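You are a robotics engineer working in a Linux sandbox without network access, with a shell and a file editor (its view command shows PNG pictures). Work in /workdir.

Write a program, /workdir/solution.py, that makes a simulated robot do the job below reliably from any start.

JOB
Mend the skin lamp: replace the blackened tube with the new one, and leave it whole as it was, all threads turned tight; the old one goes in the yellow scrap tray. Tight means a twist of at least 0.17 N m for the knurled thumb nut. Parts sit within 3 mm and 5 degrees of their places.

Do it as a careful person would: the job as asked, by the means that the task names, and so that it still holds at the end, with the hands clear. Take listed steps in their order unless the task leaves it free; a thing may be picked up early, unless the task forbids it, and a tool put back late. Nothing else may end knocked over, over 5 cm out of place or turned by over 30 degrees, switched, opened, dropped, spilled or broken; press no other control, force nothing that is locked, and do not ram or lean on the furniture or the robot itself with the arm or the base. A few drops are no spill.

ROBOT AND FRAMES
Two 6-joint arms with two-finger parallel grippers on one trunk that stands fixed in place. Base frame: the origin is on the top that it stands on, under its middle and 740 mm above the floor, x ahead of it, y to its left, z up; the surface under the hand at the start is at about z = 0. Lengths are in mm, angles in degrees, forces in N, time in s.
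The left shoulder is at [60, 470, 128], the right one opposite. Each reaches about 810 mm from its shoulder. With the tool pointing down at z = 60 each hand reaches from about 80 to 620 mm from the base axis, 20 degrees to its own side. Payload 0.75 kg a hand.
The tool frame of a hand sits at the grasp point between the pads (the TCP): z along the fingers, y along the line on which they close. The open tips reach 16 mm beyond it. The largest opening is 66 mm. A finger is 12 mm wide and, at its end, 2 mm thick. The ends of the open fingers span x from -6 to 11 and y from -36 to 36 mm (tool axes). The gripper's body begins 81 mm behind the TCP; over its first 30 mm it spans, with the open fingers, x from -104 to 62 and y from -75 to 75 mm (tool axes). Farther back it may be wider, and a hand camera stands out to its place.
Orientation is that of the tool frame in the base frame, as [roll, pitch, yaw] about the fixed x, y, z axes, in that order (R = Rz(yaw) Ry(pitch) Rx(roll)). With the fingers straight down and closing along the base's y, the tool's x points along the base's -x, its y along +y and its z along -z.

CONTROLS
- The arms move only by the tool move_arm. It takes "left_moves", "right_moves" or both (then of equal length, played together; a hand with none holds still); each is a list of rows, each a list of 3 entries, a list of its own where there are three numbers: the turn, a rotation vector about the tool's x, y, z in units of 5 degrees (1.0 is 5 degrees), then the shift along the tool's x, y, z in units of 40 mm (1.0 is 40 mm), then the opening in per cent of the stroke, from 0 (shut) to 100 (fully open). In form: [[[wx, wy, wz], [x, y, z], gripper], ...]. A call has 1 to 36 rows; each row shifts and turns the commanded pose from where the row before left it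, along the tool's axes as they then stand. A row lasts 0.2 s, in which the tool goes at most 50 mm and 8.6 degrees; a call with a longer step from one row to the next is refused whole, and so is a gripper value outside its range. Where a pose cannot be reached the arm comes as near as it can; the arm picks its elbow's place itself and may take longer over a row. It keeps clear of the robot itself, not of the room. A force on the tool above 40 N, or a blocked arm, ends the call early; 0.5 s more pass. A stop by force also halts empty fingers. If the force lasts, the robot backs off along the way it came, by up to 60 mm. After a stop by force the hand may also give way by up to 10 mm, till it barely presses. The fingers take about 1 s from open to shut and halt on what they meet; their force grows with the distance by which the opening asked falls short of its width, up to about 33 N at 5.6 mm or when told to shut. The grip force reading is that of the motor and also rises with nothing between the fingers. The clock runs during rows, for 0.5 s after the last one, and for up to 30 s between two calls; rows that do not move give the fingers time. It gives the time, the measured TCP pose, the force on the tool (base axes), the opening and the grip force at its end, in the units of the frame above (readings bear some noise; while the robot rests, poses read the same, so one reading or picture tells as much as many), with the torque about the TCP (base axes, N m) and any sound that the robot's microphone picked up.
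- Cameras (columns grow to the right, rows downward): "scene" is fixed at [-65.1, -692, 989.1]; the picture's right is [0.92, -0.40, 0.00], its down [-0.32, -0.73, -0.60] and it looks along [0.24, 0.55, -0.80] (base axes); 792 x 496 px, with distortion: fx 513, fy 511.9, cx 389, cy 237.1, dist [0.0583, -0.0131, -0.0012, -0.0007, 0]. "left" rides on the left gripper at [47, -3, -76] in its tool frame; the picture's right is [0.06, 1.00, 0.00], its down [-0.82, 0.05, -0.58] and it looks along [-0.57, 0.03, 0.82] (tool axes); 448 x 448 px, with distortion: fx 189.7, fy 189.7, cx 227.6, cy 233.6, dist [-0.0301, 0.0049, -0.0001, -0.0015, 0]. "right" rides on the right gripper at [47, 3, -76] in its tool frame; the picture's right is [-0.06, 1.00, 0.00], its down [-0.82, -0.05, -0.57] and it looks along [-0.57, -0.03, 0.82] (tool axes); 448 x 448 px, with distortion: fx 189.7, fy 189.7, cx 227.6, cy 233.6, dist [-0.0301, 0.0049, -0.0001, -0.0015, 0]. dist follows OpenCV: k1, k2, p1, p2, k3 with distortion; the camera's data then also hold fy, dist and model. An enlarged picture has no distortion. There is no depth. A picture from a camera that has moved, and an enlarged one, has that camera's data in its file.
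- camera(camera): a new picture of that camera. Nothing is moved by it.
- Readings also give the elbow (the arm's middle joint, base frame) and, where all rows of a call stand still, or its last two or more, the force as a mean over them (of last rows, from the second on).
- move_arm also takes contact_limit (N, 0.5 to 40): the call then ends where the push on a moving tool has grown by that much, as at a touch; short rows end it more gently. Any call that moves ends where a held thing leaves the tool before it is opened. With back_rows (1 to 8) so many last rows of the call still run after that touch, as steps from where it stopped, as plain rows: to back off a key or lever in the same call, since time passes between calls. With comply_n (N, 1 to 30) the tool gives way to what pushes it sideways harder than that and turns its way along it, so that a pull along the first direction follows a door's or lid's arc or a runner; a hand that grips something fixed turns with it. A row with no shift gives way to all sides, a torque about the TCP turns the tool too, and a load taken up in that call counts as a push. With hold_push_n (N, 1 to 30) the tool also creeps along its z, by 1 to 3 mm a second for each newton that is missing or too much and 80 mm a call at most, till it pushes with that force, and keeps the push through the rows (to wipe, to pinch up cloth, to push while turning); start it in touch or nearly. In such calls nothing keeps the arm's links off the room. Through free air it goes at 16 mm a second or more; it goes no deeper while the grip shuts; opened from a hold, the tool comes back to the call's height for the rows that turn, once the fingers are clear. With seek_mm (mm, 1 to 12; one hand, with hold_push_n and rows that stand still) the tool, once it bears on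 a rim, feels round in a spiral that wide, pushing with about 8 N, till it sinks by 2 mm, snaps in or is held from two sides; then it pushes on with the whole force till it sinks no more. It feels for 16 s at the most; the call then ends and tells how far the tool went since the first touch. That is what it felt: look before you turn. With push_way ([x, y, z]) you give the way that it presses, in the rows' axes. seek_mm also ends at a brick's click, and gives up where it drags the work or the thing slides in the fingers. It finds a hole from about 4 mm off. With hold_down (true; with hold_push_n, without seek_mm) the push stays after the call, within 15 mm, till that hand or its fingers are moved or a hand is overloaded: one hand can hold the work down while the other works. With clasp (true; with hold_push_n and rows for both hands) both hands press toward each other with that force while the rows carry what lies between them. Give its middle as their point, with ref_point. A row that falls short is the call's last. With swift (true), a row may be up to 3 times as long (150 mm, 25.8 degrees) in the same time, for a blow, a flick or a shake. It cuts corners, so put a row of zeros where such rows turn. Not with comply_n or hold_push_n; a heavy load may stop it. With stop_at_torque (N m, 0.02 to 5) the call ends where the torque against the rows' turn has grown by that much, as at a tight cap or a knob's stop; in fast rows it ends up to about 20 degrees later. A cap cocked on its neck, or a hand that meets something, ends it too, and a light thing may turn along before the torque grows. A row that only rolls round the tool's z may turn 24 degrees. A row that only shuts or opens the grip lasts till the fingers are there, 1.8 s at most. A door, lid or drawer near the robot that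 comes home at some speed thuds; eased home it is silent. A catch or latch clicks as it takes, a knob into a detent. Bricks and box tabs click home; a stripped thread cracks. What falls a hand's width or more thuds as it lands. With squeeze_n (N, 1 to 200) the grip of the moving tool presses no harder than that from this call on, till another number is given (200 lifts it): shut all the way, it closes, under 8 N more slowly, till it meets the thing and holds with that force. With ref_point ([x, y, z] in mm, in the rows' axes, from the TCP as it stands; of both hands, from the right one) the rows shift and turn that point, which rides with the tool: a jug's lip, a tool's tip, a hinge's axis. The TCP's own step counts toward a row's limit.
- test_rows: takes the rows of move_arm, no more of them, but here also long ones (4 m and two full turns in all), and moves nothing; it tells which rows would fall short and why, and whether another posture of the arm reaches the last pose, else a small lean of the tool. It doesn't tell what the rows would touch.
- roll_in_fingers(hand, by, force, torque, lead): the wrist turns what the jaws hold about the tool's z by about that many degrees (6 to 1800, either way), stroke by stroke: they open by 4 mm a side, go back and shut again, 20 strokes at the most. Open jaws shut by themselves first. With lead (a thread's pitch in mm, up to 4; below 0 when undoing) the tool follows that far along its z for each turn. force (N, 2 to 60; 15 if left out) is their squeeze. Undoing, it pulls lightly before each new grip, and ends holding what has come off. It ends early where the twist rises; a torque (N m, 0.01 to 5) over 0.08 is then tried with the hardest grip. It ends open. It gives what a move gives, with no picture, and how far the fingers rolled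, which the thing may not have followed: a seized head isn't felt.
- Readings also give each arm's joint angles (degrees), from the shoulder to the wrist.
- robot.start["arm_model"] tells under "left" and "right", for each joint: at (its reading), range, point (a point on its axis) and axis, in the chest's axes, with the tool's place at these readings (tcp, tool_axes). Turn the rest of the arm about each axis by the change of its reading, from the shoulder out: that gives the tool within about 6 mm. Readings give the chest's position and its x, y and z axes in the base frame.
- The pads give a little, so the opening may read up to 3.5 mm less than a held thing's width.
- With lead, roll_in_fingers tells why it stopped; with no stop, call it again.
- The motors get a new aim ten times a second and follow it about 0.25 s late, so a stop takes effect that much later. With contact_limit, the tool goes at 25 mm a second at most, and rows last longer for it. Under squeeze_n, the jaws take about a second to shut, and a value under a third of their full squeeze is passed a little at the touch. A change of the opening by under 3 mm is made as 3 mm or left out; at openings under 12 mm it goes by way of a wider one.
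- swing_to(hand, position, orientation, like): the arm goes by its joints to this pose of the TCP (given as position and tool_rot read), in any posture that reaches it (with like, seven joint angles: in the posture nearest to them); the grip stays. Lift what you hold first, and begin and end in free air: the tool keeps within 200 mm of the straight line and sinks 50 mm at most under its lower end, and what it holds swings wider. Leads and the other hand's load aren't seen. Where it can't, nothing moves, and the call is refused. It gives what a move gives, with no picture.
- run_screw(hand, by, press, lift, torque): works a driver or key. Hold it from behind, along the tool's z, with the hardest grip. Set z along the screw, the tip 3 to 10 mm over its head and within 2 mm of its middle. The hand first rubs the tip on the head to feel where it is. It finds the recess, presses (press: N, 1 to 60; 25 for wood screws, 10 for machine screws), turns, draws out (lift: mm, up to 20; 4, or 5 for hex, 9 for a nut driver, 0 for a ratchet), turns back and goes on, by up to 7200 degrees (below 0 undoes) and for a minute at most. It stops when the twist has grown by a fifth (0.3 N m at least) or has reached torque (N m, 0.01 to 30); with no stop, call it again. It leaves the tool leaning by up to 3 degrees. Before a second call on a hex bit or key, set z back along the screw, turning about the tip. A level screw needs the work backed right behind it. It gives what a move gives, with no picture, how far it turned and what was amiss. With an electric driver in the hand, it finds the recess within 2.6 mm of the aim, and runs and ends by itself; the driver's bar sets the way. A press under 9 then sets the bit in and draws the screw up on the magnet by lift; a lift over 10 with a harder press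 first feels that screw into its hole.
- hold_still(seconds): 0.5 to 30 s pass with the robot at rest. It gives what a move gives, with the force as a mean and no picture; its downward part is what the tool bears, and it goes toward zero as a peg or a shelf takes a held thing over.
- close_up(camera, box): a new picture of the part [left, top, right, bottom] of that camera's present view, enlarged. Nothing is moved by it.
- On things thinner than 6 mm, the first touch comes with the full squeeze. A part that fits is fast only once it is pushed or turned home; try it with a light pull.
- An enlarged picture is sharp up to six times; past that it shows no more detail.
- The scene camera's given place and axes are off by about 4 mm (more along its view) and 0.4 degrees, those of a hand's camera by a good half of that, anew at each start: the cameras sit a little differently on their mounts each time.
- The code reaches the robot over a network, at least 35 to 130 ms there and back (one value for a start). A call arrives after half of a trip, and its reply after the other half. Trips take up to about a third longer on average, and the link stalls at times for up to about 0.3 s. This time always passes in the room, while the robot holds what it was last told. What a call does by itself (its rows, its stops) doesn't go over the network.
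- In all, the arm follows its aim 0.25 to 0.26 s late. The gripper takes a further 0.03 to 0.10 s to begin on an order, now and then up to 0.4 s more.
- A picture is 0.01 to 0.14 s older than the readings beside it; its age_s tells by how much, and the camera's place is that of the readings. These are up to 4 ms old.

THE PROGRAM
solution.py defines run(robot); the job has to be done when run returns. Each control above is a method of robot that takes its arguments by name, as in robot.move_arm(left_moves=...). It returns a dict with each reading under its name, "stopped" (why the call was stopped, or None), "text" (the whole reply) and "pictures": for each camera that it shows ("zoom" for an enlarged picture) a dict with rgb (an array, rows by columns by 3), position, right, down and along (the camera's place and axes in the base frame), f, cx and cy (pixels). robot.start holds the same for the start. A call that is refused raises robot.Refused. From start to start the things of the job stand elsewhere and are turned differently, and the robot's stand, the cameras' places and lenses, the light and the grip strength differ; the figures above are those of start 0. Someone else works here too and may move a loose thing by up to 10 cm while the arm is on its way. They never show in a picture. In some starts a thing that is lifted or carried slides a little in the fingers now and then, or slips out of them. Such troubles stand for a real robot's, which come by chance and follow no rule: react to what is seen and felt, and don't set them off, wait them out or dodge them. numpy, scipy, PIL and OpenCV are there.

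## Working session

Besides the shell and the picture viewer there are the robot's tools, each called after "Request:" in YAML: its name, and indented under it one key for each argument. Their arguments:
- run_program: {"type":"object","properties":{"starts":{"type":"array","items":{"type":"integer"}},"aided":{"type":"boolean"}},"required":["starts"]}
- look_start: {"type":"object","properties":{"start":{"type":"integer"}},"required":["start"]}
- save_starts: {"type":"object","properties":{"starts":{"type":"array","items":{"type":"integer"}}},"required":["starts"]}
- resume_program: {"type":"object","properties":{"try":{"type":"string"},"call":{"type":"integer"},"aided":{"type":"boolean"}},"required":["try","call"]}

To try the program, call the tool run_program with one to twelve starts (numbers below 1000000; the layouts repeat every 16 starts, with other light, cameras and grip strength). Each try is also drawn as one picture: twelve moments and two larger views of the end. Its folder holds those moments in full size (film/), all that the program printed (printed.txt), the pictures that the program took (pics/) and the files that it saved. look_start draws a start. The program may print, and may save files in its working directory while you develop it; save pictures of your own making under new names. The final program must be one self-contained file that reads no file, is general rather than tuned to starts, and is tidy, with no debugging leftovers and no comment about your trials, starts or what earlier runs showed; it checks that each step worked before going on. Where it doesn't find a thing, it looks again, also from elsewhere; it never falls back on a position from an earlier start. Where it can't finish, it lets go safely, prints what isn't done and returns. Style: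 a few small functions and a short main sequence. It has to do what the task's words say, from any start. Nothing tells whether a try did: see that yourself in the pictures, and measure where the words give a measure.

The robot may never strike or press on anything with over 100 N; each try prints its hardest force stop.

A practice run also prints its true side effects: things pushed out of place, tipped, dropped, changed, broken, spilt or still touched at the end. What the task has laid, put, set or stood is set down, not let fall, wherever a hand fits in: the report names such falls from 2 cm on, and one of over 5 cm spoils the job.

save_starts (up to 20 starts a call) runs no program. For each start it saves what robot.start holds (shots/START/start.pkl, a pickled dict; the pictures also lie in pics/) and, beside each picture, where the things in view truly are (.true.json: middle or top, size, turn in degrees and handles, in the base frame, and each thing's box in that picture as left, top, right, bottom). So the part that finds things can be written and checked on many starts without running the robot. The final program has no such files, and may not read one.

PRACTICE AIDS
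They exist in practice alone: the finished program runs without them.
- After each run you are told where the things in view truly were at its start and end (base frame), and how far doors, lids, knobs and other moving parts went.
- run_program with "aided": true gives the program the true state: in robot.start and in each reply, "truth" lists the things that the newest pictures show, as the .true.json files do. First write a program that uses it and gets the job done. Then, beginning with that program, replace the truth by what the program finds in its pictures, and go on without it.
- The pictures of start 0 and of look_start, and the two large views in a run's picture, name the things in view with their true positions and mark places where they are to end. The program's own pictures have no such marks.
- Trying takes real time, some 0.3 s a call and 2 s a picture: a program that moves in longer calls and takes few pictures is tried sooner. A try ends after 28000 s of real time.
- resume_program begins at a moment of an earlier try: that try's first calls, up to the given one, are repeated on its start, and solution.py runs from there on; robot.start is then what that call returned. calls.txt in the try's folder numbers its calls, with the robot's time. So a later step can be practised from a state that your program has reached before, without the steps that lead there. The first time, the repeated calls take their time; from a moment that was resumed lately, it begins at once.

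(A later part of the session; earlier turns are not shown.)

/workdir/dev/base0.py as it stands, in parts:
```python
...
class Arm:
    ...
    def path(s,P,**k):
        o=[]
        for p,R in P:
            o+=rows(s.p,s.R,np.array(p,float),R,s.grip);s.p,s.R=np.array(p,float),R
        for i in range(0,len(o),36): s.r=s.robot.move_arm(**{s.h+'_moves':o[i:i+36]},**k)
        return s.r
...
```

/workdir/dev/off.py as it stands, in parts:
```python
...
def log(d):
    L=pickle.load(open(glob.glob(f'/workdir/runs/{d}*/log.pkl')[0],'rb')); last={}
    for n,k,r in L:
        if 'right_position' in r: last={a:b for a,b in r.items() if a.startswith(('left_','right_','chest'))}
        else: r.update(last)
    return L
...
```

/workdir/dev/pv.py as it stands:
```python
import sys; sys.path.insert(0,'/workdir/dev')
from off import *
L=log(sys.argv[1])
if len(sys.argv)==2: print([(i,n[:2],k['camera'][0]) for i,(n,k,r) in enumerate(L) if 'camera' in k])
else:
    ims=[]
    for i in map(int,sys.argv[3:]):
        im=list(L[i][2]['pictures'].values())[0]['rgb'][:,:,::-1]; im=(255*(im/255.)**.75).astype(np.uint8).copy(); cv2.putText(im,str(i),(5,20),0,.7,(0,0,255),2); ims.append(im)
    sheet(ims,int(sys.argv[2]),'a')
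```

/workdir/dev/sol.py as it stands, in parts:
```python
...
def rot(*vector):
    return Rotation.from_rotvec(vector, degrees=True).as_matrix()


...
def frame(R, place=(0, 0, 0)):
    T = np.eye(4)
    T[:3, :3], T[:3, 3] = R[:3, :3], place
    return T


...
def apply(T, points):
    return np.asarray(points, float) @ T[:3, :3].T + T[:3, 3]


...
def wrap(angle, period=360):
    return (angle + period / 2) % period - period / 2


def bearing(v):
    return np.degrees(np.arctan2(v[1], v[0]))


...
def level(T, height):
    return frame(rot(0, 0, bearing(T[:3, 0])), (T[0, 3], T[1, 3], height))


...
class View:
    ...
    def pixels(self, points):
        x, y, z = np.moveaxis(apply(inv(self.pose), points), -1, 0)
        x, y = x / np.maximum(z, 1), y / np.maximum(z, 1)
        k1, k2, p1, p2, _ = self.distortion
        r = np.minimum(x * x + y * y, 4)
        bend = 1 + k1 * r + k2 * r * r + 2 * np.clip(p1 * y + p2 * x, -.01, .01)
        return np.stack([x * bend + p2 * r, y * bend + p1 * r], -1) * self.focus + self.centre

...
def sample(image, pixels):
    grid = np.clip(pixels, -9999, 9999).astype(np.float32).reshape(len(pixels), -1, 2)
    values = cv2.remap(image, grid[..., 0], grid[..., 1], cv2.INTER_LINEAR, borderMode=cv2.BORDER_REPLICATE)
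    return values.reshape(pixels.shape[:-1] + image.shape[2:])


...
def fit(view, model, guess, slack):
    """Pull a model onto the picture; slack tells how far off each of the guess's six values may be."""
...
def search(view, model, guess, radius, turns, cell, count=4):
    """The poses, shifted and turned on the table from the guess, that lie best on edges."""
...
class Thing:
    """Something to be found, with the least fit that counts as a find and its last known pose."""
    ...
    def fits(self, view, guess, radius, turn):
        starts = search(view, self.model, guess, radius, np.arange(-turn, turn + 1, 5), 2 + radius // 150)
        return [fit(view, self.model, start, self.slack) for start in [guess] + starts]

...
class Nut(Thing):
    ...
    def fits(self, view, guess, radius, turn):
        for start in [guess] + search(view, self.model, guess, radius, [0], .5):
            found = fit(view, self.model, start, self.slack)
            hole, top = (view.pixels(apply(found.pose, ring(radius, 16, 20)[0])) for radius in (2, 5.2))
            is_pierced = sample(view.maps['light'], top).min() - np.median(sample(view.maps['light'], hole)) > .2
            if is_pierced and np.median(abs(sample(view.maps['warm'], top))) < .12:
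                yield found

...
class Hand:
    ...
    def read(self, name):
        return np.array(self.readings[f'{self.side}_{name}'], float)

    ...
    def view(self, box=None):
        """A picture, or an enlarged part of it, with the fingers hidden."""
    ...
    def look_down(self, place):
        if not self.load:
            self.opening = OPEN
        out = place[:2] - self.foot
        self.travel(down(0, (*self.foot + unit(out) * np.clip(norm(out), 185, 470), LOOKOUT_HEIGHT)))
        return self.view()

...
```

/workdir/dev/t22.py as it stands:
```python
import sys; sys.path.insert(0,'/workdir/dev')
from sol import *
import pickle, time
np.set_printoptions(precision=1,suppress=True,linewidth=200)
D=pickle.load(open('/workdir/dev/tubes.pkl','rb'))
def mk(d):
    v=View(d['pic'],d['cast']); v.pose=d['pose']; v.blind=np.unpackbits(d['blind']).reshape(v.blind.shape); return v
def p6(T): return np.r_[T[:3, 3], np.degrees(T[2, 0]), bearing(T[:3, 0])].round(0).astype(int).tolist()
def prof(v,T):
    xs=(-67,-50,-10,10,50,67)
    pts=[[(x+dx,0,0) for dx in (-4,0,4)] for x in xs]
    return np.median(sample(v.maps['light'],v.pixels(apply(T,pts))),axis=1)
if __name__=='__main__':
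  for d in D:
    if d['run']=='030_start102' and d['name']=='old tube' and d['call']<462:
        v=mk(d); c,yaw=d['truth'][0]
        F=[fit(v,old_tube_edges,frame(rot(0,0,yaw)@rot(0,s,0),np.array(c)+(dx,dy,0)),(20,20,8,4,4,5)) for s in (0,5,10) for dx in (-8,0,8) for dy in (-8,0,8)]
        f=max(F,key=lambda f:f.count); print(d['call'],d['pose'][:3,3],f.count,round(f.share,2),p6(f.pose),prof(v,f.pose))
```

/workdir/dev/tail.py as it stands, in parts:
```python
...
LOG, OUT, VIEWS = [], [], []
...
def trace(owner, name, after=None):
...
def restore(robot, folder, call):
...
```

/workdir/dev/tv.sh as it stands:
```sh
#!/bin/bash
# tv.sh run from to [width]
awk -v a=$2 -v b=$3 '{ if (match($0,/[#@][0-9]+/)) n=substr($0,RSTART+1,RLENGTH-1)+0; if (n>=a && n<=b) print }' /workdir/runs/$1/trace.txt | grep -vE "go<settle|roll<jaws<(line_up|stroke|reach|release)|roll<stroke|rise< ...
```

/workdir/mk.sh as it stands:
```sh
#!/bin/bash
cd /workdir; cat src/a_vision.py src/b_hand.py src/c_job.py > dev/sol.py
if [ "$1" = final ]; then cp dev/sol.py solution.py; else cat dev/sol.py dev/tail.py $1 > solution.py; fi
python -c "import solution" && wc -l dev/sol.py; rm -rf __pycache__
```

```bash
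cd /workdir && cat > dev/x3.py <<'E'
def _run(robot):
    job, steps = restore(robot, '030_start102', 436)
    hand = job.right; job.left.load = None
    for place in ((180, -120), (170, -160), (300, -220), (260, -50)):
        v = hand.look_down(np.array(place, float)); VIEWS.append((len(LOG) - 1, v.pose, hand.cast, np.packbits(v.blind)))
        v = hand.view([135, 30, 315, 210]); VIEWS.append((len(LOG) - 1, v.pose, hand.cast, np.packbits(v.blind)))
E
./mk.sh dev/x3.py; dev/tv.sh 030_start102 405 437 130
```

```text
1082 dev/sol.py
 @407 lamp 20 [132.4,-144.5,-0.3,0.2,0.2,92.1] [(381,0.77),(57,0.12)] [([132,-208,28],-90,0)]
 @409 lamp 20 [132.8,-144.6,-0.2,0.2,-0.1,92.1] [(389,0.79),(62,0.13)] [([132,-208,28],-90,0)]
 lined lamp [ 0.07 -0.46 3.06 0.07 -0.03 0.23] sag -7.3 
#411 l go<lower<reach [182.9,-103.7,32] J -12.6 F [0.2,-1.6,3.2] w 30.0 L6 
 short 0.8 [ 1.67 -0.06 0.76 -0.43 0.14 0.18]
#412 r push<pull_out_tube<attempt [155.4,-226.3,30.1] J 134.3 F [1.5,-1.8,14] w 0.0 {'hold_push_n': 10} 
#413 r push<pull_out_tube<attempt [155.6,-225.9,30.1] J 134.3 F [-1.3,-6.5,23.9] w 0.0 {'hold_push_n': 18} 
#414 r push<pull_out_tube<attempt [155.6,-225.8,30.1] J 134.3 F [-1.3,-7,26.4] w 0.0 {'hold_push_n': 22} 
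#415 l roll<jaws<grip [182.4,-103.1,30.1] J -12.6 F [-2.6,10.2,1] w 14.3 
#416 l go<rise<pull_out_tube [182.3,-102.7,30.1] w 14.3 
#417 l go<rise<pull_out_tube [182,-101.8,30.2] w 14.3 
#418 l go<rise<pull_out_tube [181.6,-101.1,30] w 14.3 
#419 l go<rise<pull_out_tube [181.2,-99.7,30.2] w 14.3 
#420 l go<rise<pull_out_tube [180.5,-98.9,30.4] w 14.3 
#421 l go<rise<pull_out_tube [180.4,-99.9,35] w 14.3 ['heard: pop']
== scrap_tube [] #421
#425 r go<rise<release [152.6,-228,90.5] w 5.9 
#426 l go<rise<scrap_tube [179.2,-98.2,61.5] w 14.3 
#427 l go<travel<slipping [179.7,-98.8,93.7] w 0.0 row 6 the held thing left the tool; 
!! TROUBLE ('the old tube slipped out of the fingers',) #427
#429 l go<rise<release [178,-97.9,122.1] w 5.9 
#430 l go<travel<slipping [297,472.6,310.7] w 5.9 
#432 r go<rise<release [151.9,-228.3,125.7] w 14.0 
== scrap_tube [] #432
#434 r go<rise<release [151.4,-229.2,165.6] w 24.1 
== clear_hands [] #434
#435 l go<travel<slipping [299.1,472.6,313] w 5.9 
#436 r go<travel<slipping [294.5,-471.2,317.9] w 24.1 
== find_tube [] #436
#437 l go<travel<slipping [154.4,11.2,252.6] w 66.1 
```

Request:
resume_program:
  try: "030_start102"
  call: 436
  aided: true

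```text
start 102: the program ran to its end; ended at 882 s after 12 calls; force stops 0; side effects: none; picture: runs/031_start102/film.png
truly, at the start (base frame, mm): lamp front cover middle [134.0, -130.0, 43.0], turned -90.0 degrees; white tube middle [84.0, -130.0, 30.0], turned -90.0 degrees; new tube middle [337.0, -359.0, 11.0], turned -17.0 degrees; knurled thumb nut middle [134.0, -43.0, 53.0], turned -90.0 degrees; knurled thumb nut middle [134.0, -217.0, 53.0], turned -90.0 degrees; blackened tube middle [184.0, -130.0, 30.0], turned -90.0 degrees; yellow scrap tray top [254.0, 160.0, 4.0], turned -90.0 degrees; leaflet middle [480.0, -68.0, 133.0], turned -101.0 degrees; yellow scrap tray middle [254.0, 160.0, 14.0], turned -90.0 degrees; tube packing rest middle [372.0, -406.0, 10.0], turned -124.0 degrees; skin lamp body middle [134.0, -198.0, 28.0], turned -90.0 degrees
truly, at the end (base frame, mm): lamp front cover middle [300.0, -737.0, 22.0], turned -91.0 degrees; white tube middle [79.0, -139.0, 30.0], turned -90.0 degrees; new tube middle [337.0, -359.0, 11.0], turned -17.0 degrees; knurled thumb nut middle [186.0, 19.0, 8.0], turned 111.0 degrees; knurled thumb nut middle [211.0, -286.0, 8.0], turned -163.0 degrees; blackened tube middle [179.0, -115.0, 34.0], turned -94.0 degrees; yellow scrap tray top [254.0, 160.0, 4.0], turned -90.0 degrees; leaflet middle [480.0, -68.0, 133.0], turned -101.0 degrees; skin lamp body middle [129.0, -207.0, 28.0], turned -90.0 degrees; yellow scrap tray middle [254.0, 160.0, 14.0], turned -90.0 degrees; lens tissue box middle [559.0, 420.0, 25.0], turned -79.0 degrees
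calls 12 real 15
```

```bash
cd /workdir && python dev/pv.py 031_start102 3 2 3 9 && cat > dev/t23.py <<'E'
from t22 import *
L=pickle.load(open('/workdir/runs/031_start102/log.pkl','rb')); V=pickle.load(open('/workdir/runs/031_start102/views.pkl','rb'))
for i,pose,cast,blind in V:
    v=mk(dict(pic=list(L[i][2]['pictures'].values())[0],cast=cast,pose=pose,blind=blind))
    F=[fit(v,old_tube_edges,frame(rot(0,0,-94)@rot(0,s,0),np.array((179,-115,34))+(dx,dy,0)),(20,20,8,4,4,5)) for s in (0,5,10) for dx in (-16,-8,0,8,16) for dy in (-16,-8,0,8,16)]
    f=max(F,key=lambda f:f.count); print(i,pose[:3,3],f.count,round(f.share,2),p6(f.pose),prof(v,f.pose))
    t=Thing('old tube', old_tube_edges, 45, .52, 10)
    for raised, slope in ((0, 0), (25, 0), (15, 14), (15, -14)):
        guess = frame(rot(0, 0, 90) @ rot(0, slope, 0), (180,-120, 10 + raised))
        f=max(t.fits(v,guess,300 if i%3==2 else 149,90),key=lambda f:f.count); print('    ',raised,slope,f.count,round(f.share,2),p6(f.pose))
E
cd dev; python t23.py
```

```text
2 [ 130.4 -116.8  398.8] 79 0.76 [176, -119, 32, -1, -93] [5.5 4.7 5.4 5.4 4.5 5.3]
     0 0 48 0.46 [177, -122, 15, -1, 97]
     25 0 43 0.41 [99, -159, 35, 1, 83]
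     15 14 46 0.44 [176, -121, 25, -15, 96]
     15 -14 68 0.65 [177, -123, 23, 13, 88]
3 [ 130.4 -116.8  398.8] 63 0.61 [176, -120, 36, -5, -95] [5.  4.  5.4 5.4 4.9 5.6]
     0 0 54 0.52 [178, -122, 19, 1, 87]
     25 0 35 0.34 [179, -120, 35, 0, 80]
     15 14 30 0.29 [173, -122, 27, -13, 91]
     15 -14 50 0.48 [177, -117, 25, 14, 88]
5 [ 122.3 -150.4  400.9] 67 0.64 [174, -119, 38, -2, -93] [5.4 4.6 5.3 5.3 4.3 5.1]
     0 0 47 0.45 [176, -121, 16, -1, 97]
     25 0 42 0.4 [174, -125, 34, -1, 97]
     15 14 54 0.52 [418, -166, 24, -18, 40]
     15 -14 62 0.6 [177, -122, 21, 14, 88]
6 [ 122.3 -150.4  400.9] 63 0.61 [175, -120, 39, -5, -92] [5.5 4.8 5.3 5.3 4.  5. ]
     0 0 28 0.27 [177, -121, 20, 0, 91]
     25 0 63 0.61 [175, -119, 40, 2, 87]
     15 14 30 0.29 [173, -122, 33, -12, 90]
     15 -14 64 0.62 [174, -120, 40, 10, 88]
8 [ 250.6 -220.4  402.7] 58 0.56 [174, -122, 45, -6, -92] [5.  4.1 5.2 5.2 4.1 4.9]
     0 0 48 0.46 [178, -120, 8, -1, 83]
     25 0 41 0.39 [173, -122, 34, -1, 88]
     15 14 39 0.38 [194, -143, 24, -16, 103]
     15 -14 35 0.34 [176, -121, 40, 14, 87]
9 [ 250.6 -220.4  402.7] 30 0.41 [187, -130, 29, 0, -91] [4.  4.1 4.4 4.6 5.1 5.1]
     0 0 41 0.39 [186, -163, 15, -2, 93]
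     25 0 33 0.32 [193, -163, 32, 0, 87]
     15 14 28 0.27 [193, -157, 35, -13, 98]
     15 -14 29 0.28 [192, -152, 26, 14, 94]
11 [210.  -44.4 357.6] 69 0.66 [179, -121, 36, -9, -93] [4.7 4.1 5.3 5.3 4.2 5.1]
     0 0 62 0.6 [177, -124, 20, 0, 88]
     25 0 62 0.6 [178, -122, 28, 5, 88]
     15 14 65 0.62 [176, -125, 13, -14, 91]
     15 -14 46 0.44 [177, -120, 28, 12, 94]
12 [210.  -44.4 357.6] 51 0.59 [178, -119, 35, -12, -94] [4.4 4.  5.2 5.2 4.5 4.4]
     0 0 36 0.35 [195, -107, 7, -1, 88]
     25 0 52 0.68 [178, -123, 30, -1, 88]
     15 14 45 0.6 [177, -124, 25, -15, 90]
     15 -14 31 0.34 [180, -119, 30, 14, 89]
```

View /workdir/v/a.png

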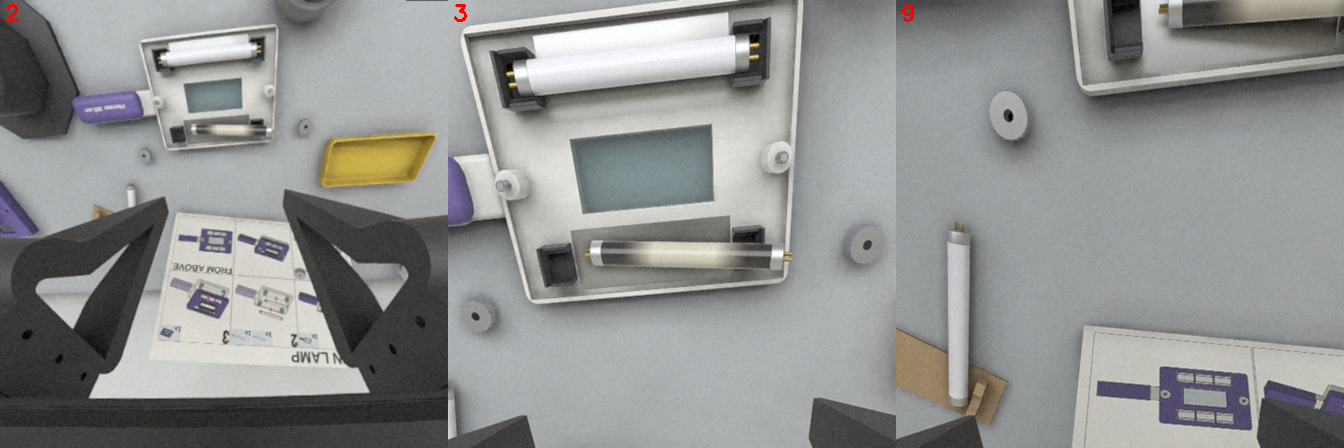

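```bash
cd /workdir && cat > dev/t24.py <<'E'
from t22 import *
from multiprocessing import Pool
cv2.setNumThreads(0)
L=pickle.load(open('/workdir/runs/031_start102/log.pkl','rb')); V=pickle.load(open('/workdir/runs/031_start102/views.pkl','rb'))
for i,pose,cast,blind in V[::2]:
    D.append(dict(run='031',call=i,name='old tube',pic=list(L[i][2]['pictures'].values())[0],cast=cast,pose=pose,blind=blind,truth=[([179,-115,34],-94)],guess=frame(rot(0,0,90),(180,-120,10)),res=None))
class Tube(Thing):
    def fits(self, view, guess, radius, turn):
        heights = (8, 22, 36)
        starts = [s for h in heights for s in search(view, self.model, level(guess, h), radius, np.arange(-turn, turn + 1, 5), 3, 2)]
        return [fit(view, self.model, s @ frame(rot(0, slope, 0)), self.slack) for s in starts for slope in (-12, 0, 12)]
def look(v,T):
    px=v.pixels(apply(T,[[(x+dx,y,0) for dx in (-4,0,4) for y in (-4,0,4)] for x in (-50,0,50)]))
    l=np.median(sample(v.maps['light'],px),axis=1); w=np.median(sample(v.maps['warm'],px),axis=1)
    return l[1]-max(l[0],l[2]), w[1]
def job(d):
    v=mk(d); t=Tube('old tube', old_tube_edges, 45, .52, 10); t0=time.time()
    F=t.fits(v,d['guess'],300,90); c,yaw=d['truth'][0]
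    ok=lambda f: norm(f.pose[:2,3]-c[:2])<30 and abs(wrap(bearing(f.pose[:3,0])-yaw,180))<8
    o=f"{d['run'][:3]+d['run'][9:]} {d['call']} {time.time()-t0:.0f}s"
    for g in ([f for f in F if ok(f)],[f for f in F if not ok(f)]):
        if g:
            f=max(g,key=lambda f:f.count); a,b=look(v,f.pose); o+=f" | {f.count} {f.share:.2f} d{a:.2f} w{b:.2f} {p6(f.pose)}".replace(', ',',')
        else: o+=' | -'
    return o, any(ok(f) for f in F), max([f.share for f in F if not ok(f) and f.count>=40] or [0])
with Pool(2) as p:
    for o,hit,fs in p.map(job,[d for d in D if d['name']=='old tube' and d['run']>'026']):
        if hit or fs>.48: print(o)
E
cd dev; OMP_NUM_THREADS=1 python t24.py
```

```text
02637 253 2s | - | 60 0.58 d1.07 w0.02 [125,-77,39,10,3]
02637 273 2s | 55 0.68 d0.57 w0.05 [350,-164,4,12,82] | 37 0.36 d0.50 w0.03 [487,-37,33,-12,147]
02637 315 2s | - | 59 0.57 d1.11 w0.02 [127,-72,47,-8,1]
02648 215 2s | 94 0.90 d0.88 w0.05 [213,2,15,-1,85] | 36 0.35 d0.01 w-0.00 [163,-254,10,-8,157]
02649 217 3s | 87 0.84 d0.83 w0.06 [248,142,16,7,93] | 29 0.28 d0.73 w0.02 [160,-106,30,-7,73]
02651 215 2s | 82 0.79 d0.85 w0.06 [254,138,25,9,91] | 49 0.47 d0.31 w0.03 [446,60,35,-2,172]
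02737 230 2s | - | 58 0.56 d1.27 w0.01 [122,-56,41,0,-180]
02737 274 2s | - | 53 0.51 d1.09 w0.01 [114,-40,45,-1,0]
02737 278 2s | - | 50 0.48 d0.36 w0.37 [288,117,8,-12,79]
02737 284 2s | 78 0.88 d0.95 w0.04 [337,-174,1,-8,60] | 39 0.38 d0.55 w0.02 [537,-51,7,12,146]
02737 290 2s | 94 0.90 d0.82 w0.05 [338,-168,14,11,66] | 36 0.35 d0.34 w-0.01 [249,-368,7,-12,75]
02737 321 3s | - | 53 0.51 d1.07 w0.01 [114,-40,44,-1,1]
02737 331 2s | 98 0.94 d1.00 w0.04 [337,-175,-2,-9,60] | 41 0.39 d0.57 w0.02 [504,-40,37,11,147]
02737 337 2s | 96 0.92 d0.88 w0.05 [338,-167,12,-1,65] | 30 0.29 d0.71 w-0.01 [247,-373,7,0,71]
02737 371 2s | 72 0.84 d0.97 w0.04 [336,-177,0,1,66] | 33 0.32 d0.38 w-0.01 [209,-236,21,0,149]
02752 230 2s | - | 55 0.53 d1.07 w0.00 [123,-42,46,8,4]
02752 240 2s | 85 0.82 d0.88 w0.05 [247,133,-2,8,90] | 29 0.28 d0.49 w0.17 [235,128,32,-14,68]
02752 244 2s | - | 61 0.59 d1.02 w0.01 [128,-51,42,11,1]
02752 262 2s | - | 54 0.52 d1.07 w0.00 [123,-44,42,0,-1]
02752 264 2s | - | 52 0.50 d0.09 w-0.01 [528,400,7,0,116]
02755 355 2s | 85 0.82 d0.92 w0.05 [360,6,8,-11,102] | 40 0.38 d0.45 w0.00 [109,-147,21,0,82]
02755 378 3s | 88 0.85 d0.97 w0.05 [363,2,0,-12,106] | 59 0.57 d0.61 w0.04 [656,65,36,8,167]
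02755 384 2s | 96 0.92 d0.95 w0.05 [351,5,9,2,105] | 40 0.38 d0.47 w0.03 [428,-80,9,10,106]
02755 410 3s | 90 0.87 d0.97 w0.05 [363,2,0,-12,106] | 36 0.35 d0.52 w0.02 [482,87,6,0,168]
02755 416 2s | 88 0.85 d0.93 w0.05 [351,5,8,2,105] | 64 0.62 d0.63 w0.04 [651,86,11,-9,2]
02755 447 4s | 89 0.86 d1.00 w0.05 [363,2,0,-12,106] | 67 0.64 d0.66 w0.04 [653,61,39,6,166]
02755 453 3s | 100 0.96 d0.95 w0.05 [351,5,8,2,105] | 43 0.41 d0.48 w0.02 [423,-78,22,10,106]
02755 480 2s | 90 0.87 d1.02 w0.05 [363,3,1,-12,106] | 40 0.38 d0.55 w-0.00 [326,88,9,0,116]
02755 486 2s | 91 0.88 d0.95 w0.05 [352,5,8,2,105] | 61 0.59 d0.04 w0.04 [631,73,22,-3,8]
02755 514 3s | 89 0.86 d0.96 w0.05 [361,3,6,-4,107] | 62 0.60 d0.17 w0.04 [644,61,39,-1,171]
02755 520 2s | 94 0.90 d0.92 w0.05 [351,5,9,1,105] | 57 0.55 d0.04 w0.04 [633,75,22,-2,8]
02755 547 2s | 88 0.85 d0.95 w0.05 [363,2,1,-12,106] | 37 0.36 d0.43 w-0.00 [327,85,9,0,116]
02755 553 2s | 87 0.84 d0.92 w0.05 [352,5,6,11,107] | 62 0.60 d0.61 w0.04 [654,85,12,-9,2]
030102 442 3s | - | 54 0.52 d-0.03 w-0.11 [562,401,5,17,119]
030102 450 2s | 58 0.56 d1.00 w0.01 [178,-130,26,6,88] | 33 0.32 d0.20 w-0.03 [199,-169,7,-12,100]
030102 460 2s | - | 50 0.48 d-0.26 w-0.13 [541,420,21,14,120]
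030102 468 2s | 59 0.57 d0.98 w0.02 [177,-134,19,5,88] | 36 0.35 d-0.02 w-0.02 [200,-176,7,-11,99]
030102 470 2s | - | 50 0.48 d-0.15 w-0.12 [512,416,35,11,123]
03037 235 3s | - | 52 0.50 d1.16 w-0.03 [115,-52,44,0,0]
03037 245 2s | 57 0.75 d0.92 w0.01 [351,-165,3,2,77] | 35 0.34 d0.52 w-0.02 [503,-41,19,-12,146]
03037 251 2s | 92 0.88 d0.80 w0.05 [361,-156,10,1,76] | 66 0.63 d0.64 w0.02 [642,-32,12,-3,60]
03037 284 3s | 92 0.88 d0.97 w0.01 [251,-26,9,-3,89] | 26 0.25 d0.75 w-0.03 [145,-121,13,-3,75]
03037 313 2s | 82 0.79 d0.94 w0.01 [251,-26,7,-12,88] | 24 0.23 d0.76 w-0.03 [148,-112,22,-12,72]
03037 349 3s | 90 0.87 d0.91 w0.01 [253,-27,10,-3,89] | 29 0.28 d0.50 w-0.05 [207,-242,22,0,154]
03037 375 2s | 100 0.96 d0.98 w0.01 [253,-27,9,-3,89] | 23 0.22 d0.78 w-0.03 [146,-122,12,-4,74]
03037 405 3s | 88 0.85 d0.95 w0.01 [248,-29,7,-12,87] | 28 0.27 d0.77 w-0.03 [145,-121,13,-3,75]
03037 437 3s | 93 0.89 d0.90 w0.01 [246,-29,9,-3,89] | 36 0.35 d0.13 w-0.05 [164,-254,16,-2,151]
03053 378 2s | 89 0.86 d0.94 w0.01 [364,-16,9,-10,87] | 31 0.30 d0.48 w-0.03 [90,-116,11,11,98]
03053 384 2s | 77 0.74 d0.99 w0.05 [372,-17,15,-2,93] | 36 0.35 d0.44 w0.02 [413,-56,6,-14,38]
03053 419 2s | 91 0.88 d0.94 w0.01 [367,-14,3,-12,90] | 32 0.31 d0.40 w-0.02 [386,-72,23,0,103]
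03053 425 2s | 92 0.88 d0.97 w0.05 [373,-16,11,1,94] | 57 0.55 d-0.00 w-0.06 [434,-99,10,0,51]
03053 473 2s | 88 0.85 d0.96 w0.01 [363,-14,8,-4,90] | 34 0.33 d0.43 w-0.02 [382,-112,10,12,108]
03053 479 2s | 88 0.85 d0.94 w0.05 [371,-16,9,11,94] | 39 0.38 d0.43 w0.02 [413,-59,2,-4,41]
03053 515 3s | 99 0.95 d0.96 w0.01 [363,-14,8,-4,89] | 36 0.35 d0.46 w-0.02 [390,-188,21,0,82]
03053 521 2s | 86 0.83 d0.96 w0.05 [371,-16,8,11,94] | 63 0.61 d0.00 w-0.06 [436,-100,17,-2,50]
03053 566 3s | 87 0.84 d0.94 w0.01 [367,-10,4,-12,87] | 39 0.38 d0.43 w-0.02 [386,-111,10,12,109]
03053 572 2s | 95 0.91 d1.03 w0.05 [374,-11,7,11,94] | 62 0.60 d0.00 w-0.07 [430,-99,27,-8,48]
03053 617 2s | 87 0.84 d0.95 w0.01 [368,-7,8,-4,90] | 37 0.36 d0.45 w-0.02 [388,-112,8,11,107]
03053 623 2s | 84 0.81 d0.98 w0.05 [377,-9,8,10,94] | 62 0.60 d-0.00 w-0.07 [436,-100,16,-3,50]
03053 667 2s | 88 0.85 d0.93 w0.01 [369,-6,9,-4,90] | 34 0.33 d0.45 w-0.02 [383,-99,24,11,105]
03053 673 3s | 95 0.91 d1.09 w0.05 [377,-9,6,10,94] | 63 0.61 d0.02 w-0.07 [431,-99,25,-8,48]
031 11 3s | 66 0.63 d1.04 w0.06 [178,-122,32,7,87] | 63 0.61 d0.21 w-0.06 [436,-74,37,-9,46]
```

```bash
cd /workdir && cat > dev/t25.py <<'E'
from t22 import *
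from multiprocessing import Pool
cv2.setNumThreads(0)
L=pickle.load(open('/workdir/runs/031_start102/log.pkl','rb')); V=pickle.load(open('/workdir/runs/031_start102/views.pkl','rb'))
for i,pose,cast,blind in V:
    D.append(dict(run='031',call=i,name='old tube',pic=list(L[i][2]['pictures'].values())[0],cast=cast,pose=pose,blind=blind,truth=[([179,-115,34],-94)],guess=frame(rot(0,0,90),(180,-120,10)),res=None))
def job(d):
    v=mk(d); c,yaw=d['truth'][0]; o=f"{d['run']} {d['call']}"
    if sample(v.blind,v.pixels(np.array([c])))[0]: return
    ok=lambda T: norm(T[:2,3]-c[:2])<30 and abs(wrap(bearing(T[:3,0])-yaw,180))<15
    for h in (10,30):
        S=search(v,old_tube_edges,level(d['guess'],h),300,np.arange(-90,91,5),3,10)
        o+=' | '+str([(i,p6(s)) for i,s in enumerate(S) if ok(s)][:2]).replace(', ',',')
    return o
if __name__=='__main__':
  with Pool(2) as p:
    for o in p.map(job,[d for d in D if d['name']=='old tube' and d['run'] in('031','030_start102','026_start33')]):
        if o: print(o)
E
cd dev; OMP_NUM_THREADS=1 python t25.py
```

```text
026_start33 224 | [(2,[155,-155,10,0,105]),(7,[182,-140,10,0,105])] | [(2,[176,-143,30,0,90]),(4,[152,-146,30,0,105])]
026_start33 250 | [(1,[156,-153,10,0,105]),(3,[183,-141,10,0,105])] | [(4,[177,-168,30,0,105]),(5,[150,-144,30,0,105])]
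026_start33 276 | [(0,[157,-153,10,0,105]),(5,[184,-141,10,0,105])] | [(4,[178,-168,30,0,105]),(5,[151,-144,30,0,105])]
026_start33 302 | [(1,[156,-153,10,0,105]),(3,[183,-141,10,0,105])] | [(4,[177,-144,30,0,105]),(6,[177,-168,30,0,105])]
026_start33 328 | [(1,[157,-153,10,0,105]),(4,[184,-141,10,0,105])] | [(2,[154,-144,30,0,105]),(7,[178,-144,30,0,105])]
026_start33 354 | [(1,[156,-153,10,0,105]),(5,[183,-141,10,0,105])] | [(2,[177,-168,30,0,105]),(7,[150,-144,30,0,105])]
026_start33 380 | [(1,[156,-153,10,0,105]),(5,[183,-141,10,0,105])] | [(2,[153,-144,30,0,105]),(6,[177,-144,30,0,105])]
030_start102 438 | [(2,[156,-132,10,0,75])] | [(1,[153,-120,30,0,75]),(4,[177,-117,30,0,100])]
030_start102 440 | [] | [(0,[155,-116,30,0,75]),(3,[179,-116,30,0,100])]
030_start102 450 | [(1,[200,-112,10,0,75]),(2,[173,-139,10,0,90])] | [(2,[200,-106,30,0,75]),(4,[170,-124,30,0,95])]
030_start102 454 | [(4,[181,-122,10,0,100])] | [(1,[151,-122,30,0,75]),(5,[175,-116,30,0,100])]
030_start102 456 | [(3,[183,-120,10,0,100]),(6,[156,-132,10,0,75])] | [(2,[153,-120,30,0,75]),(5,[177,-114,30,0,100])]
030_start102 458 | [(7,[203,-104,10,0,85])] | [(0,[155,-116,30,0,75]),(5,[197,-92,30,0,85])]
030_start102 468 | [(1,[200,-115,10,0,75]),(2,[179,-139,10,0,85])] | [(0,[200,-97,30,0,85]),(5,[200,-112,30,0,75])]
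030_start102 472 | [(4,[181,-122,10,0,100])] | [(2,[154,-122,30,0,75]),(6,[175,-116,30,0,100])]
031 2 | [(1,[177,-123,10,0,100])] | [(2,[174,-123,30,0,100]),(3,[153,-129,30,0,75])]
031 3 | [(2,[177,-120,10,0,95]),(9,[153,-120,10,0,75])] | [(1,[174,-120,30,0,95]),(5,[153,-126,30,0,75])]
031 5 | [(0,[177,-120,10,0,100])] | [(1,[174,-123,30,0,100])]
031 6 | [(1,[177,-120,10,0,100]),(9,[153,-117,10,0,75])] | [(0,[174,-123,30,0,100])]
031 8 | [(5,[192,-108,10,0,75]),(6,[159,-117,10,0,95])] | [(5,[165,-123,30,0,95])]
031 9 | [] | []
031 11 | [(0,[174,-129,10,0,90]),(8,[201,-105,10,0,80])] | [(0,[180,-123,30,0,85])]
031 12 | [(1,[201,-108,10,0,80]),(2,[174,-123,10,0,100])] | [(1,[201,-108,30,0,80]),(3,[180,-96,30,0,95])]
```

```bash
cd /workdir && dev/tv.sh 026_start33 205 250 150 | cut -c1-150; python dev/pv.py 026_start33
```

```text
#205 l go<rise<pull_out_tube [182,-104.1,36.9] w 14.4 
#206 l go<rise<pull_out_tube [181,-102.4,36.9] w 14.4 
#207 l go<rise<pull_out_tube [180.4,-101.2,37] w 14.4 
#208 l go<rise<pull_out_tube [179.5,-100,36.9] w 14.4 
#209 l go<rise<pull_out_tube [178.8,-99.3,37.1] w 14.4 
#210 l go<rise<pull_out_tube [179.3,-99.8,41.6] w 14.4 ['heard: pop']
== scrap_tube [] #210
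#214 r go<rise<release [154.2,-233.4,91.5] w 6.1 
#215 l go<rise<scrap_tube [180.2,-100.9,71.6] w 0.0 row 4 the held thing left the tool; 
!! TROUBLE ('the old tube slipped out of the fingers',) #215
#217 l go<rise<release [179.1,-99.4,96.7] w 6.1 
#219 r go<rise<release [153.1,-234.9,125.8] w 14.1 
== scrap_tube [] #219
#221 r go<rise<release [153.3,-235.4,165.5] w 24.0 
#222 r go<travel<slipping [295.8,-470.5,320.6] w 24.0 
== find_tube [] #222
#223 l go<travel<slipping [150,9.8,272.2] w 65.9 
 @224 old tube 300 None [(44,0.42),(41,0.39)] [([177,-139,30],-89,11)]
 @224 old tube 300 [178.6,-142.4,27.6,-2.8,0,90.4] [(66,0.63),(42,0.4)] [([177,-139,30],-89,11)]
== is_scrapped [] #224
== pick_tube [] #224
#226 l go<travel<slipping [165.9,-84.3,107.3] w 65.9 
 @227 old tube 20 [176.9,-144.6,24.6,3.9,-0,-89.9] [(61,0.59),(44,0.42)] [([177,-139,30],-89,11)]
#228 l go<travel<slipping [166.3,-86.5,97.4] w 65.9 
 @229 old tube 20 [177.1,-146.3,22.2,5.3,-0,-89.9] [(72,0.69),(42,0.4)] [([177,-139,30],-89,11)]
#230 l go<travel<slipping [166.8,-94.4,96.6] w 65.9 
 @231 old tube 20 [177.5,-147.9,18.8,8.1,-0,-90] [(75,0.72),(45,0.43)] [([177,-139,30],-89,11)]
#232 l go<travel<slipping [166.9,-100.5,97.5] w 65.9 
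 @233 old tube 20 [177.8,-147.9,17.6,9.3,-0,-90.1] [(69,0.66),(42,0.4)] [([177,-139,30],-89,11)]
#234 l go<travel<slipping [170.2,-106,97.8] w 65.9 
 @235 old tube 20 [177.5,-147.5,17.7,9.6,-0,-89.7] [(63,0.61),(55,0.53)] [([177,-139,30],-89,11)]
#236 l go<travel<slipping [170.7,-108.6,97.6] w 65.9 
 @237 old tube 20 [177.6,-147.9,17,10.3,-0,-89.7] [(61,0.59),(53,0.51)] [([177,-139,30],-89,11)]
#238 l go<travel<slipping [170.7,-108.9,100.5] w 65.9 
 @239 old tube 20 [177.3,-147.3,17.5,10.2,-0,-89.6] [(61,0.59),(56,0.54)] [([177,-139,30],-89,11)]
#240 l go<travel<slipping [170.3,-110.4,99.2] w 65.9 
 @241 old tube 20 [177.4,-147.1,17.6,10,0,-89.9] [(68,0.65),(46,0.44)] [([177,-139,30],-89,11)]
#242 l go<travel<slipping [169.9,-109.1,96.3] w 65.9 
 @243 old tube 20 [177.5,-147.3,17.7,9.7,-0,-89.7] [(61,0.59),(47,0.45)] [([177,-139,30],-89,11)]
#244 l go<travel<slipping [168.5,-107.5,96.1] w 65.9 
 @245 old tube 20 [177.5,-147.3,18.2,9.3,0,-90] [(71,0.68),(48,0.46)] [([177,-139,30],-89,11)]
!! TROUBLE ("the hand doesn't come to rest over the old tube",) #245
#247 l go<rise<release [168.3,-106.5,97.6] w 65.9 
== scrap_tube [] #247
#248 r go<travel<slipping [301.2,-470.9,321.3] w 24.0 
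== find_tube [] #248
#249 l go<travel<slipping [146.6,6.7,265.4] w 65.9 
 @250 old tube 300 None [(45,0.43),(38,0.37)] [([177,-139,30],-89,11)]
 @250 old tube 300 [178.3,-142.4,27.5,-2.5,0,90.2] [(71,0.68),(42,0.4)] [([177,-139,30],-89,11)]
== is_scrapped [] #250
== pick_tube [] #250
[(3, 'cl', 'l'), (7, 'cl', 'r'), (10, 'ca', 'r'), (13, 'ca', 'r'), (14, 'ca', 'r'), (16, 'ca', 'r'), (19, 'ca', 'r'), (23, 'ca', 'r'), (24, 'ca', 'r'), (74, 'ca', 'r'), (81, 'ca', 'r'), (83, 'ca', 'r'), (86, 'ca', 'r'), (91, 'ca', 'r'), (94, 'ca', 'r'), (95, 'ca', 'r'), (145, 'ca', 'r'), (151, 'ca', 'r'), (153, 'ca', 'r'), (157, 'ca', 'r'), (159, 'ca', 'r'), (162, 'ca', 'r'), (172, 'ca', 'r'), (174, 'ca', 'l'), (177, 'ca', 'l'), (179, 'ca', 'l'), (182, 'ca', 'r'), (185, 'ca', 'r'), (187, 'ca', 'r'), (192, 'ca', 'l'), (196, 'ca', 'l'), (224, 'ca', 'l'), (227, 'ca', 'l'), (229, 'ca', 'l'), (231, 'ca', 'l'), (233, 'ca', 'l'), (235, 'ca', 'l'), (237, 'ca', 'l'), (239, 'ca', 'l'), (241, 'ca', 'l'), (243, 'ca', 'l'), (245, 'ca', 'l'), (250, 'ca', 'l'), (253, 'ca', 'l'), (255, 'ca', 'l'), (257, 'ca', 'l'), (259, 'ca', 'l'), (261, 'ca', 'l'), (263, 'ca', 'l'), (265, 'ca', 'l'), (267, 'ca', 'l'), (269, 'ca', 'l'), (271, 'ca', 'l'), (276, 'ca', 'l'), (279, 'ca', 'l'), (281, 'ca', 'l'), (283, 'ca', 'l'), (285, 'ca', 'l'), (287, 'ca', 'l'), (289, 'ca', 'l'), (291, 'ca', 'l'), (293, 'ca', 'l'), (295, 'ca', 'l'), (297, 'ca', 'l'), (302, 'ca', 'l'), (305, 'ca', 'l'), (307, 'ca', 'l'), (309, 'ca', 'l'), (311, 'ca', 'l'), (313, 'ca', 'l'), (315, 'ca', 'l'), (317, 'ca', 'l'), (319, 'ca', 'l'), (321, 'ca', 'l'), (323, 'ca', 'l'), (328, 'ca', 'l'), (331, 'ca', 'l'), (333, 'ca', 'l'), (335, 'ca', 'l'), (337, 'ca', 'l'), (339, 'ca', 'l'), (341, 'ca', 'l'), (343, 'ca', 'l'), (345, 'ca', 'l'), (347, 'ca', 'l'), (349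, 'ca', 'l'), (354, 'ca', 'l'), (357, 'ca', 'l'), (359, 'ca', 'l'), (361, 'ca', 'l'), (363, 'ca', 'l'), (365, 'ca', 'l'), (367, 'ca', 'l'), (369, 'ca', 'l'), (371, 'ca', 'l'), (373, 'ca', 'l'), (375, 'ca', 'l'), (380, 'ca', 'l'), (383, 'ca', 'l'), (385, 'ca', 'l'), (387, 'ca', 'l'), (389, 'ca', 'l'), (391, 'ca', 'l'), (393, 'ca', 'l'), (395, 'ca', 'l'), (397, 'ca', 'l'), (399, 'ca', 'l'), (401, 'ca', 'l')]
```

```bash
cd /workdir && python dev/pv.py 030_start37 | cut -c1-100; python dev/pv.py 030_start37 4 3 5 9 11; python -c "
import cv2; i=cv2.imread('v/a.png'); cv2.imwrite('v/a.png',cv2.resize(i,None,fx=.7,fy=.7))"
```

```text
[(2, 'ca', 'l'), (4, 'cl', 'l'), (6, 'ca', 'l'), (8, 'ca', 'r'), (10, 'cl', 'r'), (12, 'ca', 'r'), (Traceback (most recent call last):
  File "/workdir/dev/pv.py", line 8, in <module>
    im=list(L[i][2]['pictures'].values())[0]['rgb'][:,:,::-1]; im=(255*(im/255.)**.75).astype(np.uint8).copy(); cv2.putText(im,str(i),(5,20),0,.7,(0,0,255),2); ims.append(im)
       ~~~~~~~~~~~~~~~~~~~~~~~~~~~~~~~~~~^^^
IndexError: list index out of range
```

```bash
cd /workdir && python dev/pv.py 030_start37 4 4 6 10 12; python -c "
import cv2; i=cv2.imread('v/a.png'); cv2.imwrite('v/a.png',cv2.resize(i,None,fx=.7,fy=.7))"
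```

```text
(no output)
```

View /workdir/v/a.png

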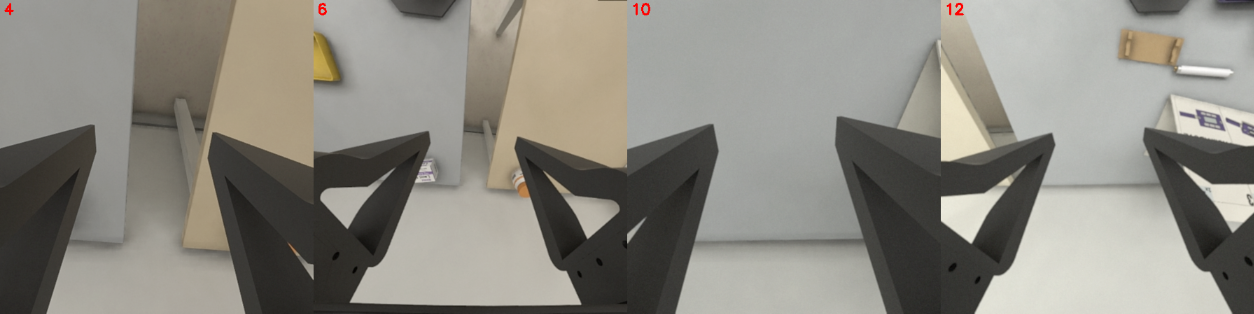

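```bash
cd /workdir && python - <<'E'
import glob,re,os
n=0
for r in sorted(glob.glob('runs/0*')):
    if not os.path.exists(r+'/trace.txt'): continue
    T=open(r+'/trace.txt').read().split('\n'); n+= len(T)>300
    for i,l in enumerate(T):
        if 'slipped out' in l and l.startswith('!!'):
            drop=any(x.startswith('DROP') for x in T[max(0,i-8):i])
            pos=re.search(r' [lr] (\S+) (\[[^]]*\])',T[i-1])
            what=re.search(r"the (.*) slipped",l).group(1)
            end=''
            for x in T[i:i+400]:
                m=re.match(r'  @\d+ (lying nut|nut|old tube|new tube|cover) (\d+) (\[[^]]*\])',x)
                if m and what in m.group(1) and int(m.group(2))>60: end=m.group(1)+str([round(v) for v in eval(m.group(3))[:3]]); break
            if not drop or what=='nut': print(r[5:8],r[14:],'drop' if drop else 'REAL',what,pos and [round(v) for v in eval(pos.group(2))],'->',end)
print(n)
E
```

```text
021 36 REAL nut [270, -129, 95] -> 
021 37 REAL cover [131, -146, 136] -> 
021 40 REAL cover [131, -128, 139] -> 
023 16 REAL nut [173, 3, 96] -> lying nut[91, -30, 45]
023 16 REAL nut [189, 13, 92] -> lying nut[200, -4, 45]
023 22 REAL nut [175, 8, 100] -> lying nut[90, 1, 45]
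023 22 REAL nut [186, -267, 97] -> nut[252, -329, 46]
023 23 REAL nut [184, 24, 104] -> nut[203, 5, 43]
023 25 REAL nut [169, 8, 96] -> 
023 25 REAL nut [202, -272, 93] -> 
024 45 REAL cover [303, -740, 76] -> cover[307, -744, -20]
025 33 REAL nut [191, 13, 100] -> nut[125, 27, 38]
025 37 REAL nut [124, -38, 68] -> nut[125, -60, 50]
025 37 REAL nut [135, -49, 82] -> nut[143, -54, 52]
025 37 REAL nut [132, -61, 108] -> nut[134, -86, 40]
025 37 REAL nut [133, -65, 120] -> lying nut[158, -222, 45]
025 39 REAL cover [154, -224, 144] -> cover[139, -178, 15]
025 43 REAL nut [222, -295, 95] -> lying nut[211, -281, 45]
025 43 REAL cover [136, -146, 106] -> cover[139, -150, 0]
026 33 REAL old tube [180, -101, 72] -> old tube[179, -142, 28]
026 43 REAL nut [88, 77, 106] -> nut[76, -6, 2]
026 50 drop nut [110, 82, 56] -> nut[124, 34, 41]
026 52 drop nut [138, 82, 52] -> lying nut[128, 70, 0]
027 33 drop nut [169, -17, 115] -> lying nut[166, 1, 0]
027 33 REAL nut [278, -700, 78] -> nut[310, -686, 42]
027 41 drop nut [108, 84, 46] -> lying nut[105, 74, 0]
027 51 drop nut [83, 85, 53] -> lying nut[87, 80, 0]
027 53 drop nut [155, -24, 114] -> nut[114, -29, 40]
027 54 drop nut [148, -32, 113] -> lying nut[95, 58, 0]
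027 55 drop nut [163, -6, 120] -> lying nut[215, -19, 0]
030 100 drop nut [121, 82, 48] -> nut[116, 75, -2]
030 102 drop nut [81, 85, 56] -> nut[62, 44, 38]
030 102 REAL old tube [180, -99, 94] -> old tube[178, -123, 27]
030 33 drop nut [148, -48, 117] -> lying nut[400, -129, 0]
030 41 drop nut [84, 86, 49] -> nut[54, 62, 40]
030 52 drop nut [182, 7, 115] -> nut[71, -15, 4]
030 53 drop nut [141, -43, 119] -> nut[172, 46, 44]
030 55 drop nut [184, 14, 124] -> lying nut[67, -14, 0]
52
```

```bash
cd /workdir && for s in 52 55; do echo == $s; grep -E "^!!|  short|lined (lying )?nut" runs/030_start$s/trace.txt | sed -E "s/tilt.*//; s/  +/ /g" | tail -n +3 | head -22 | cut -c1-130; done; python dev/pv.py 030_start52 | cut -c150-520;  python dev/pv.py 030_start55 | cut -c150-520
```

```text
== 52
!! TROUBLE ("the nut isn't on its stud",) #96
!! TROUBLE ("the right arm can't get there",) #113
!! TROUBLE ("the right arm can't get there",) #128
 lined nut [ 0.13 -0.93 2.68 0.02 0.34 -0.37] 
 short 41.3 [ 0.63 0.17 41.28 0.11 0.38 -0.5 ]
!! TROUBLE ('something is in the way of the fingers',) #152
!! TROUBLE ("the right arm can't get there",) #170
!! TROUBLE ("the right arm can't get there",) #185
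 lined nut [ 0.37 0.5 0.93 0.32 -0.04 0.13] 
 short 41.5 [ 0.87 0.5 41.53 -0.14 0.09 -0.71]
!! TROUBLE ('something is in the way of the fingers',) #211
== 55
!! TROUBLE ("the nut isn't on its stud",) #100
!! TROUBLE ("the hand doesn't come to rest over the lying nut",) #165
!! TROUBLE ("the right arm can't get there",) #204
!! TROUBLE ("the right arm can't get there",) #278
!! TROUBLE ("the hand doesn't come to rest over the lying nut",) #369
!! TROUBLE ("the right arm can't get there",) #408
!! TROUBLE ("the lying nut isn't where it was",) #454
 (20, 'ca', 'r'), (22, 'ca', 'r'), (25, 'ca', 'r'), (28, 'ca', 'r'), (29, 'ca', 'r'), (78, 'ca', 'r'), (87, 'ca', 'r'), (90, 'ca', 'r'), (95, 'ca', 'r'), (96, 'ca', 'r'), (101, 'ca', 'r'), (105, 'ca', 'r'), (106, 'cl', 'r'), (107, 'ca', 'r'), (112, 'ca', 'r'), (119, 'ca', 'r'), (123, 'ca', 'r'), (124, 'cl', 'r'), (125, 'ca', 'r'), (133, 'ca', 'r'), (137, 'ca', 'r'), (1
 (21, 'ca', 'r'), (22, 'ca', 'r'), (24, 'ca', 'r'), (27, 'ca', 'r'), (29, 'ca', 'r'), (30, 'ca', 'r'), (80, 'ca', 'r'), (89, 'ca', 'r'), (92, 'ca', 'r'), (96, 'ca', 'r'), (99, 'ca', 'r'), (100, 'ca', 'r'), (105, 'ca', 'r'), (109, 'ca', 'r'), (110, 'cl', 'r'), (112, 'ca', 'r'), (113, 'cl', 'r'), (115, 'ca', 'r'), (116, 'cl', 'r'), (118, 'ca', 'r'), (119, 'cl', 'r'), (12
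```

```bash
cd /workdir && dev/tv.sh 030_start52 106 113 260 | grep -v "@10[56]"; dev/tv.sh 030_start52 140 152 200 | tail -8;  dev/tv.sh 030_start55 140 165 120 | tail -12; python dev/pv.py 030_start52 3 106 107 112
```

```text
#108 l go<travel<slipping [298.8,470.7,319.5] w 65.9 
#110 r go<travel<slipping [82.6,-19.3,232.3] w 65.9 
#111 r go<travel<slipping [71.6,-12.7,100.8] w 65.9 
 @112 nut 20 [72.9,-18.3,2.5,-0.2,0,-115] [(80,1)] [([70,-18,8],-5,0),([134,-220,53],-90,0)]
!! TROUBLE ("the right arm can't get there",) #113
 @144 nut 20 [72.5,-20,2.3,-0,0,-155] [(80,1)] [([70,-18,8],-5,0),([134,-220,53],-90,0)]
 @148 nut 20 [72.5,-19.9,1.3,-0.1,0.1,-155] [(80,1)] [([70,-18,8],-5,0),([134,-220,53],-90,0)]
 lined nut [ 0.13 -0.93 2.68 0.02 0.34 -0.37] sag -1.1 
#150 r go<lower<reach [73.4,-19.2,60.8] J -127.0 F [-0.5,-0.3,1.1] w 37.8 L6 row 8 T 
#151 r go<lower<reach [73.4,-19.2,61] J -126.9 F [-0.7,-4,-0.6] w 37.8 L8 row 4 T 
#152 r go<lower<reach [73.3,-19.6,60.9] J -127.0 F [-1.1,-4,0.2] w 37.8 L11 row 5 T 
 short 41.3 [ 0.63 0.17 41.28 0.11 0.38 -0.5 ]
!! TROUBLE ('something is in the way of the fingers',) #152
 @156 lying nut 20 None [(0,0.49),(0,0.42)] [([60,-16,8],150,0),([134,-220,53],-90,0)]
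 @156 lying nut 30 [51.1,5.5,0,-0,0,-140.3] [(0,0.58),(0,0.46)] [([60,-16,8],150,0),([134,-220,53],-90,0)]
#157 r go<travel<slipping [52.5,4.6,102.7] w 66.0 
 @158 lying nut 20 None [(0,0.54),(0,0.4)] [([60,-16,8],150,0),([134,-220,53],-90,0)]
 @158 lying nut 30 [67.6,1.5,0,-0,0,-149.7] [(0,0.62),(0,0.42)] [([60,-16,8],150,0),([134,-220,53],-90,0)]
 @160 lying nut 20 None [(0,0.61),(0,0.54)] [([60,-16,8],150,0),([134,-220,53],-90,0)]
 @160 lying nut 30 [50.6,6,0,-0,0,-142.4] [(0,0.66),(0,0.56)] [([60,-16,8],150,0),([134,-220,53],-90,0)]
 @163 lying nut 20 None [(0,0.57),(0,0.47)] [([60,-16,8],150,0),([134,-220,53],-90,0)]
 @163 lying nut 30 [68.1,2.5,0,-0,0,-151.9] [(0,0.66),(0,0.47)] [([60,-16,8],150,0),([134,-220,53],-90,0)]
 @165 lying nut 20 None [(0,0.57),(0,0.54)] [([60,-16,8],150,0),([134,-220,53],-90,0)]
 @165 lying nut 30 [51.6,6.5,0,-0,0,-140.1] [(0,0.62),(0,0.56)] [([60,-16,8],150,0),([134,-220,53],-90,0)]
!! TROUBLE ("the hand doesn't come to rest over the lying nut",) #165
```

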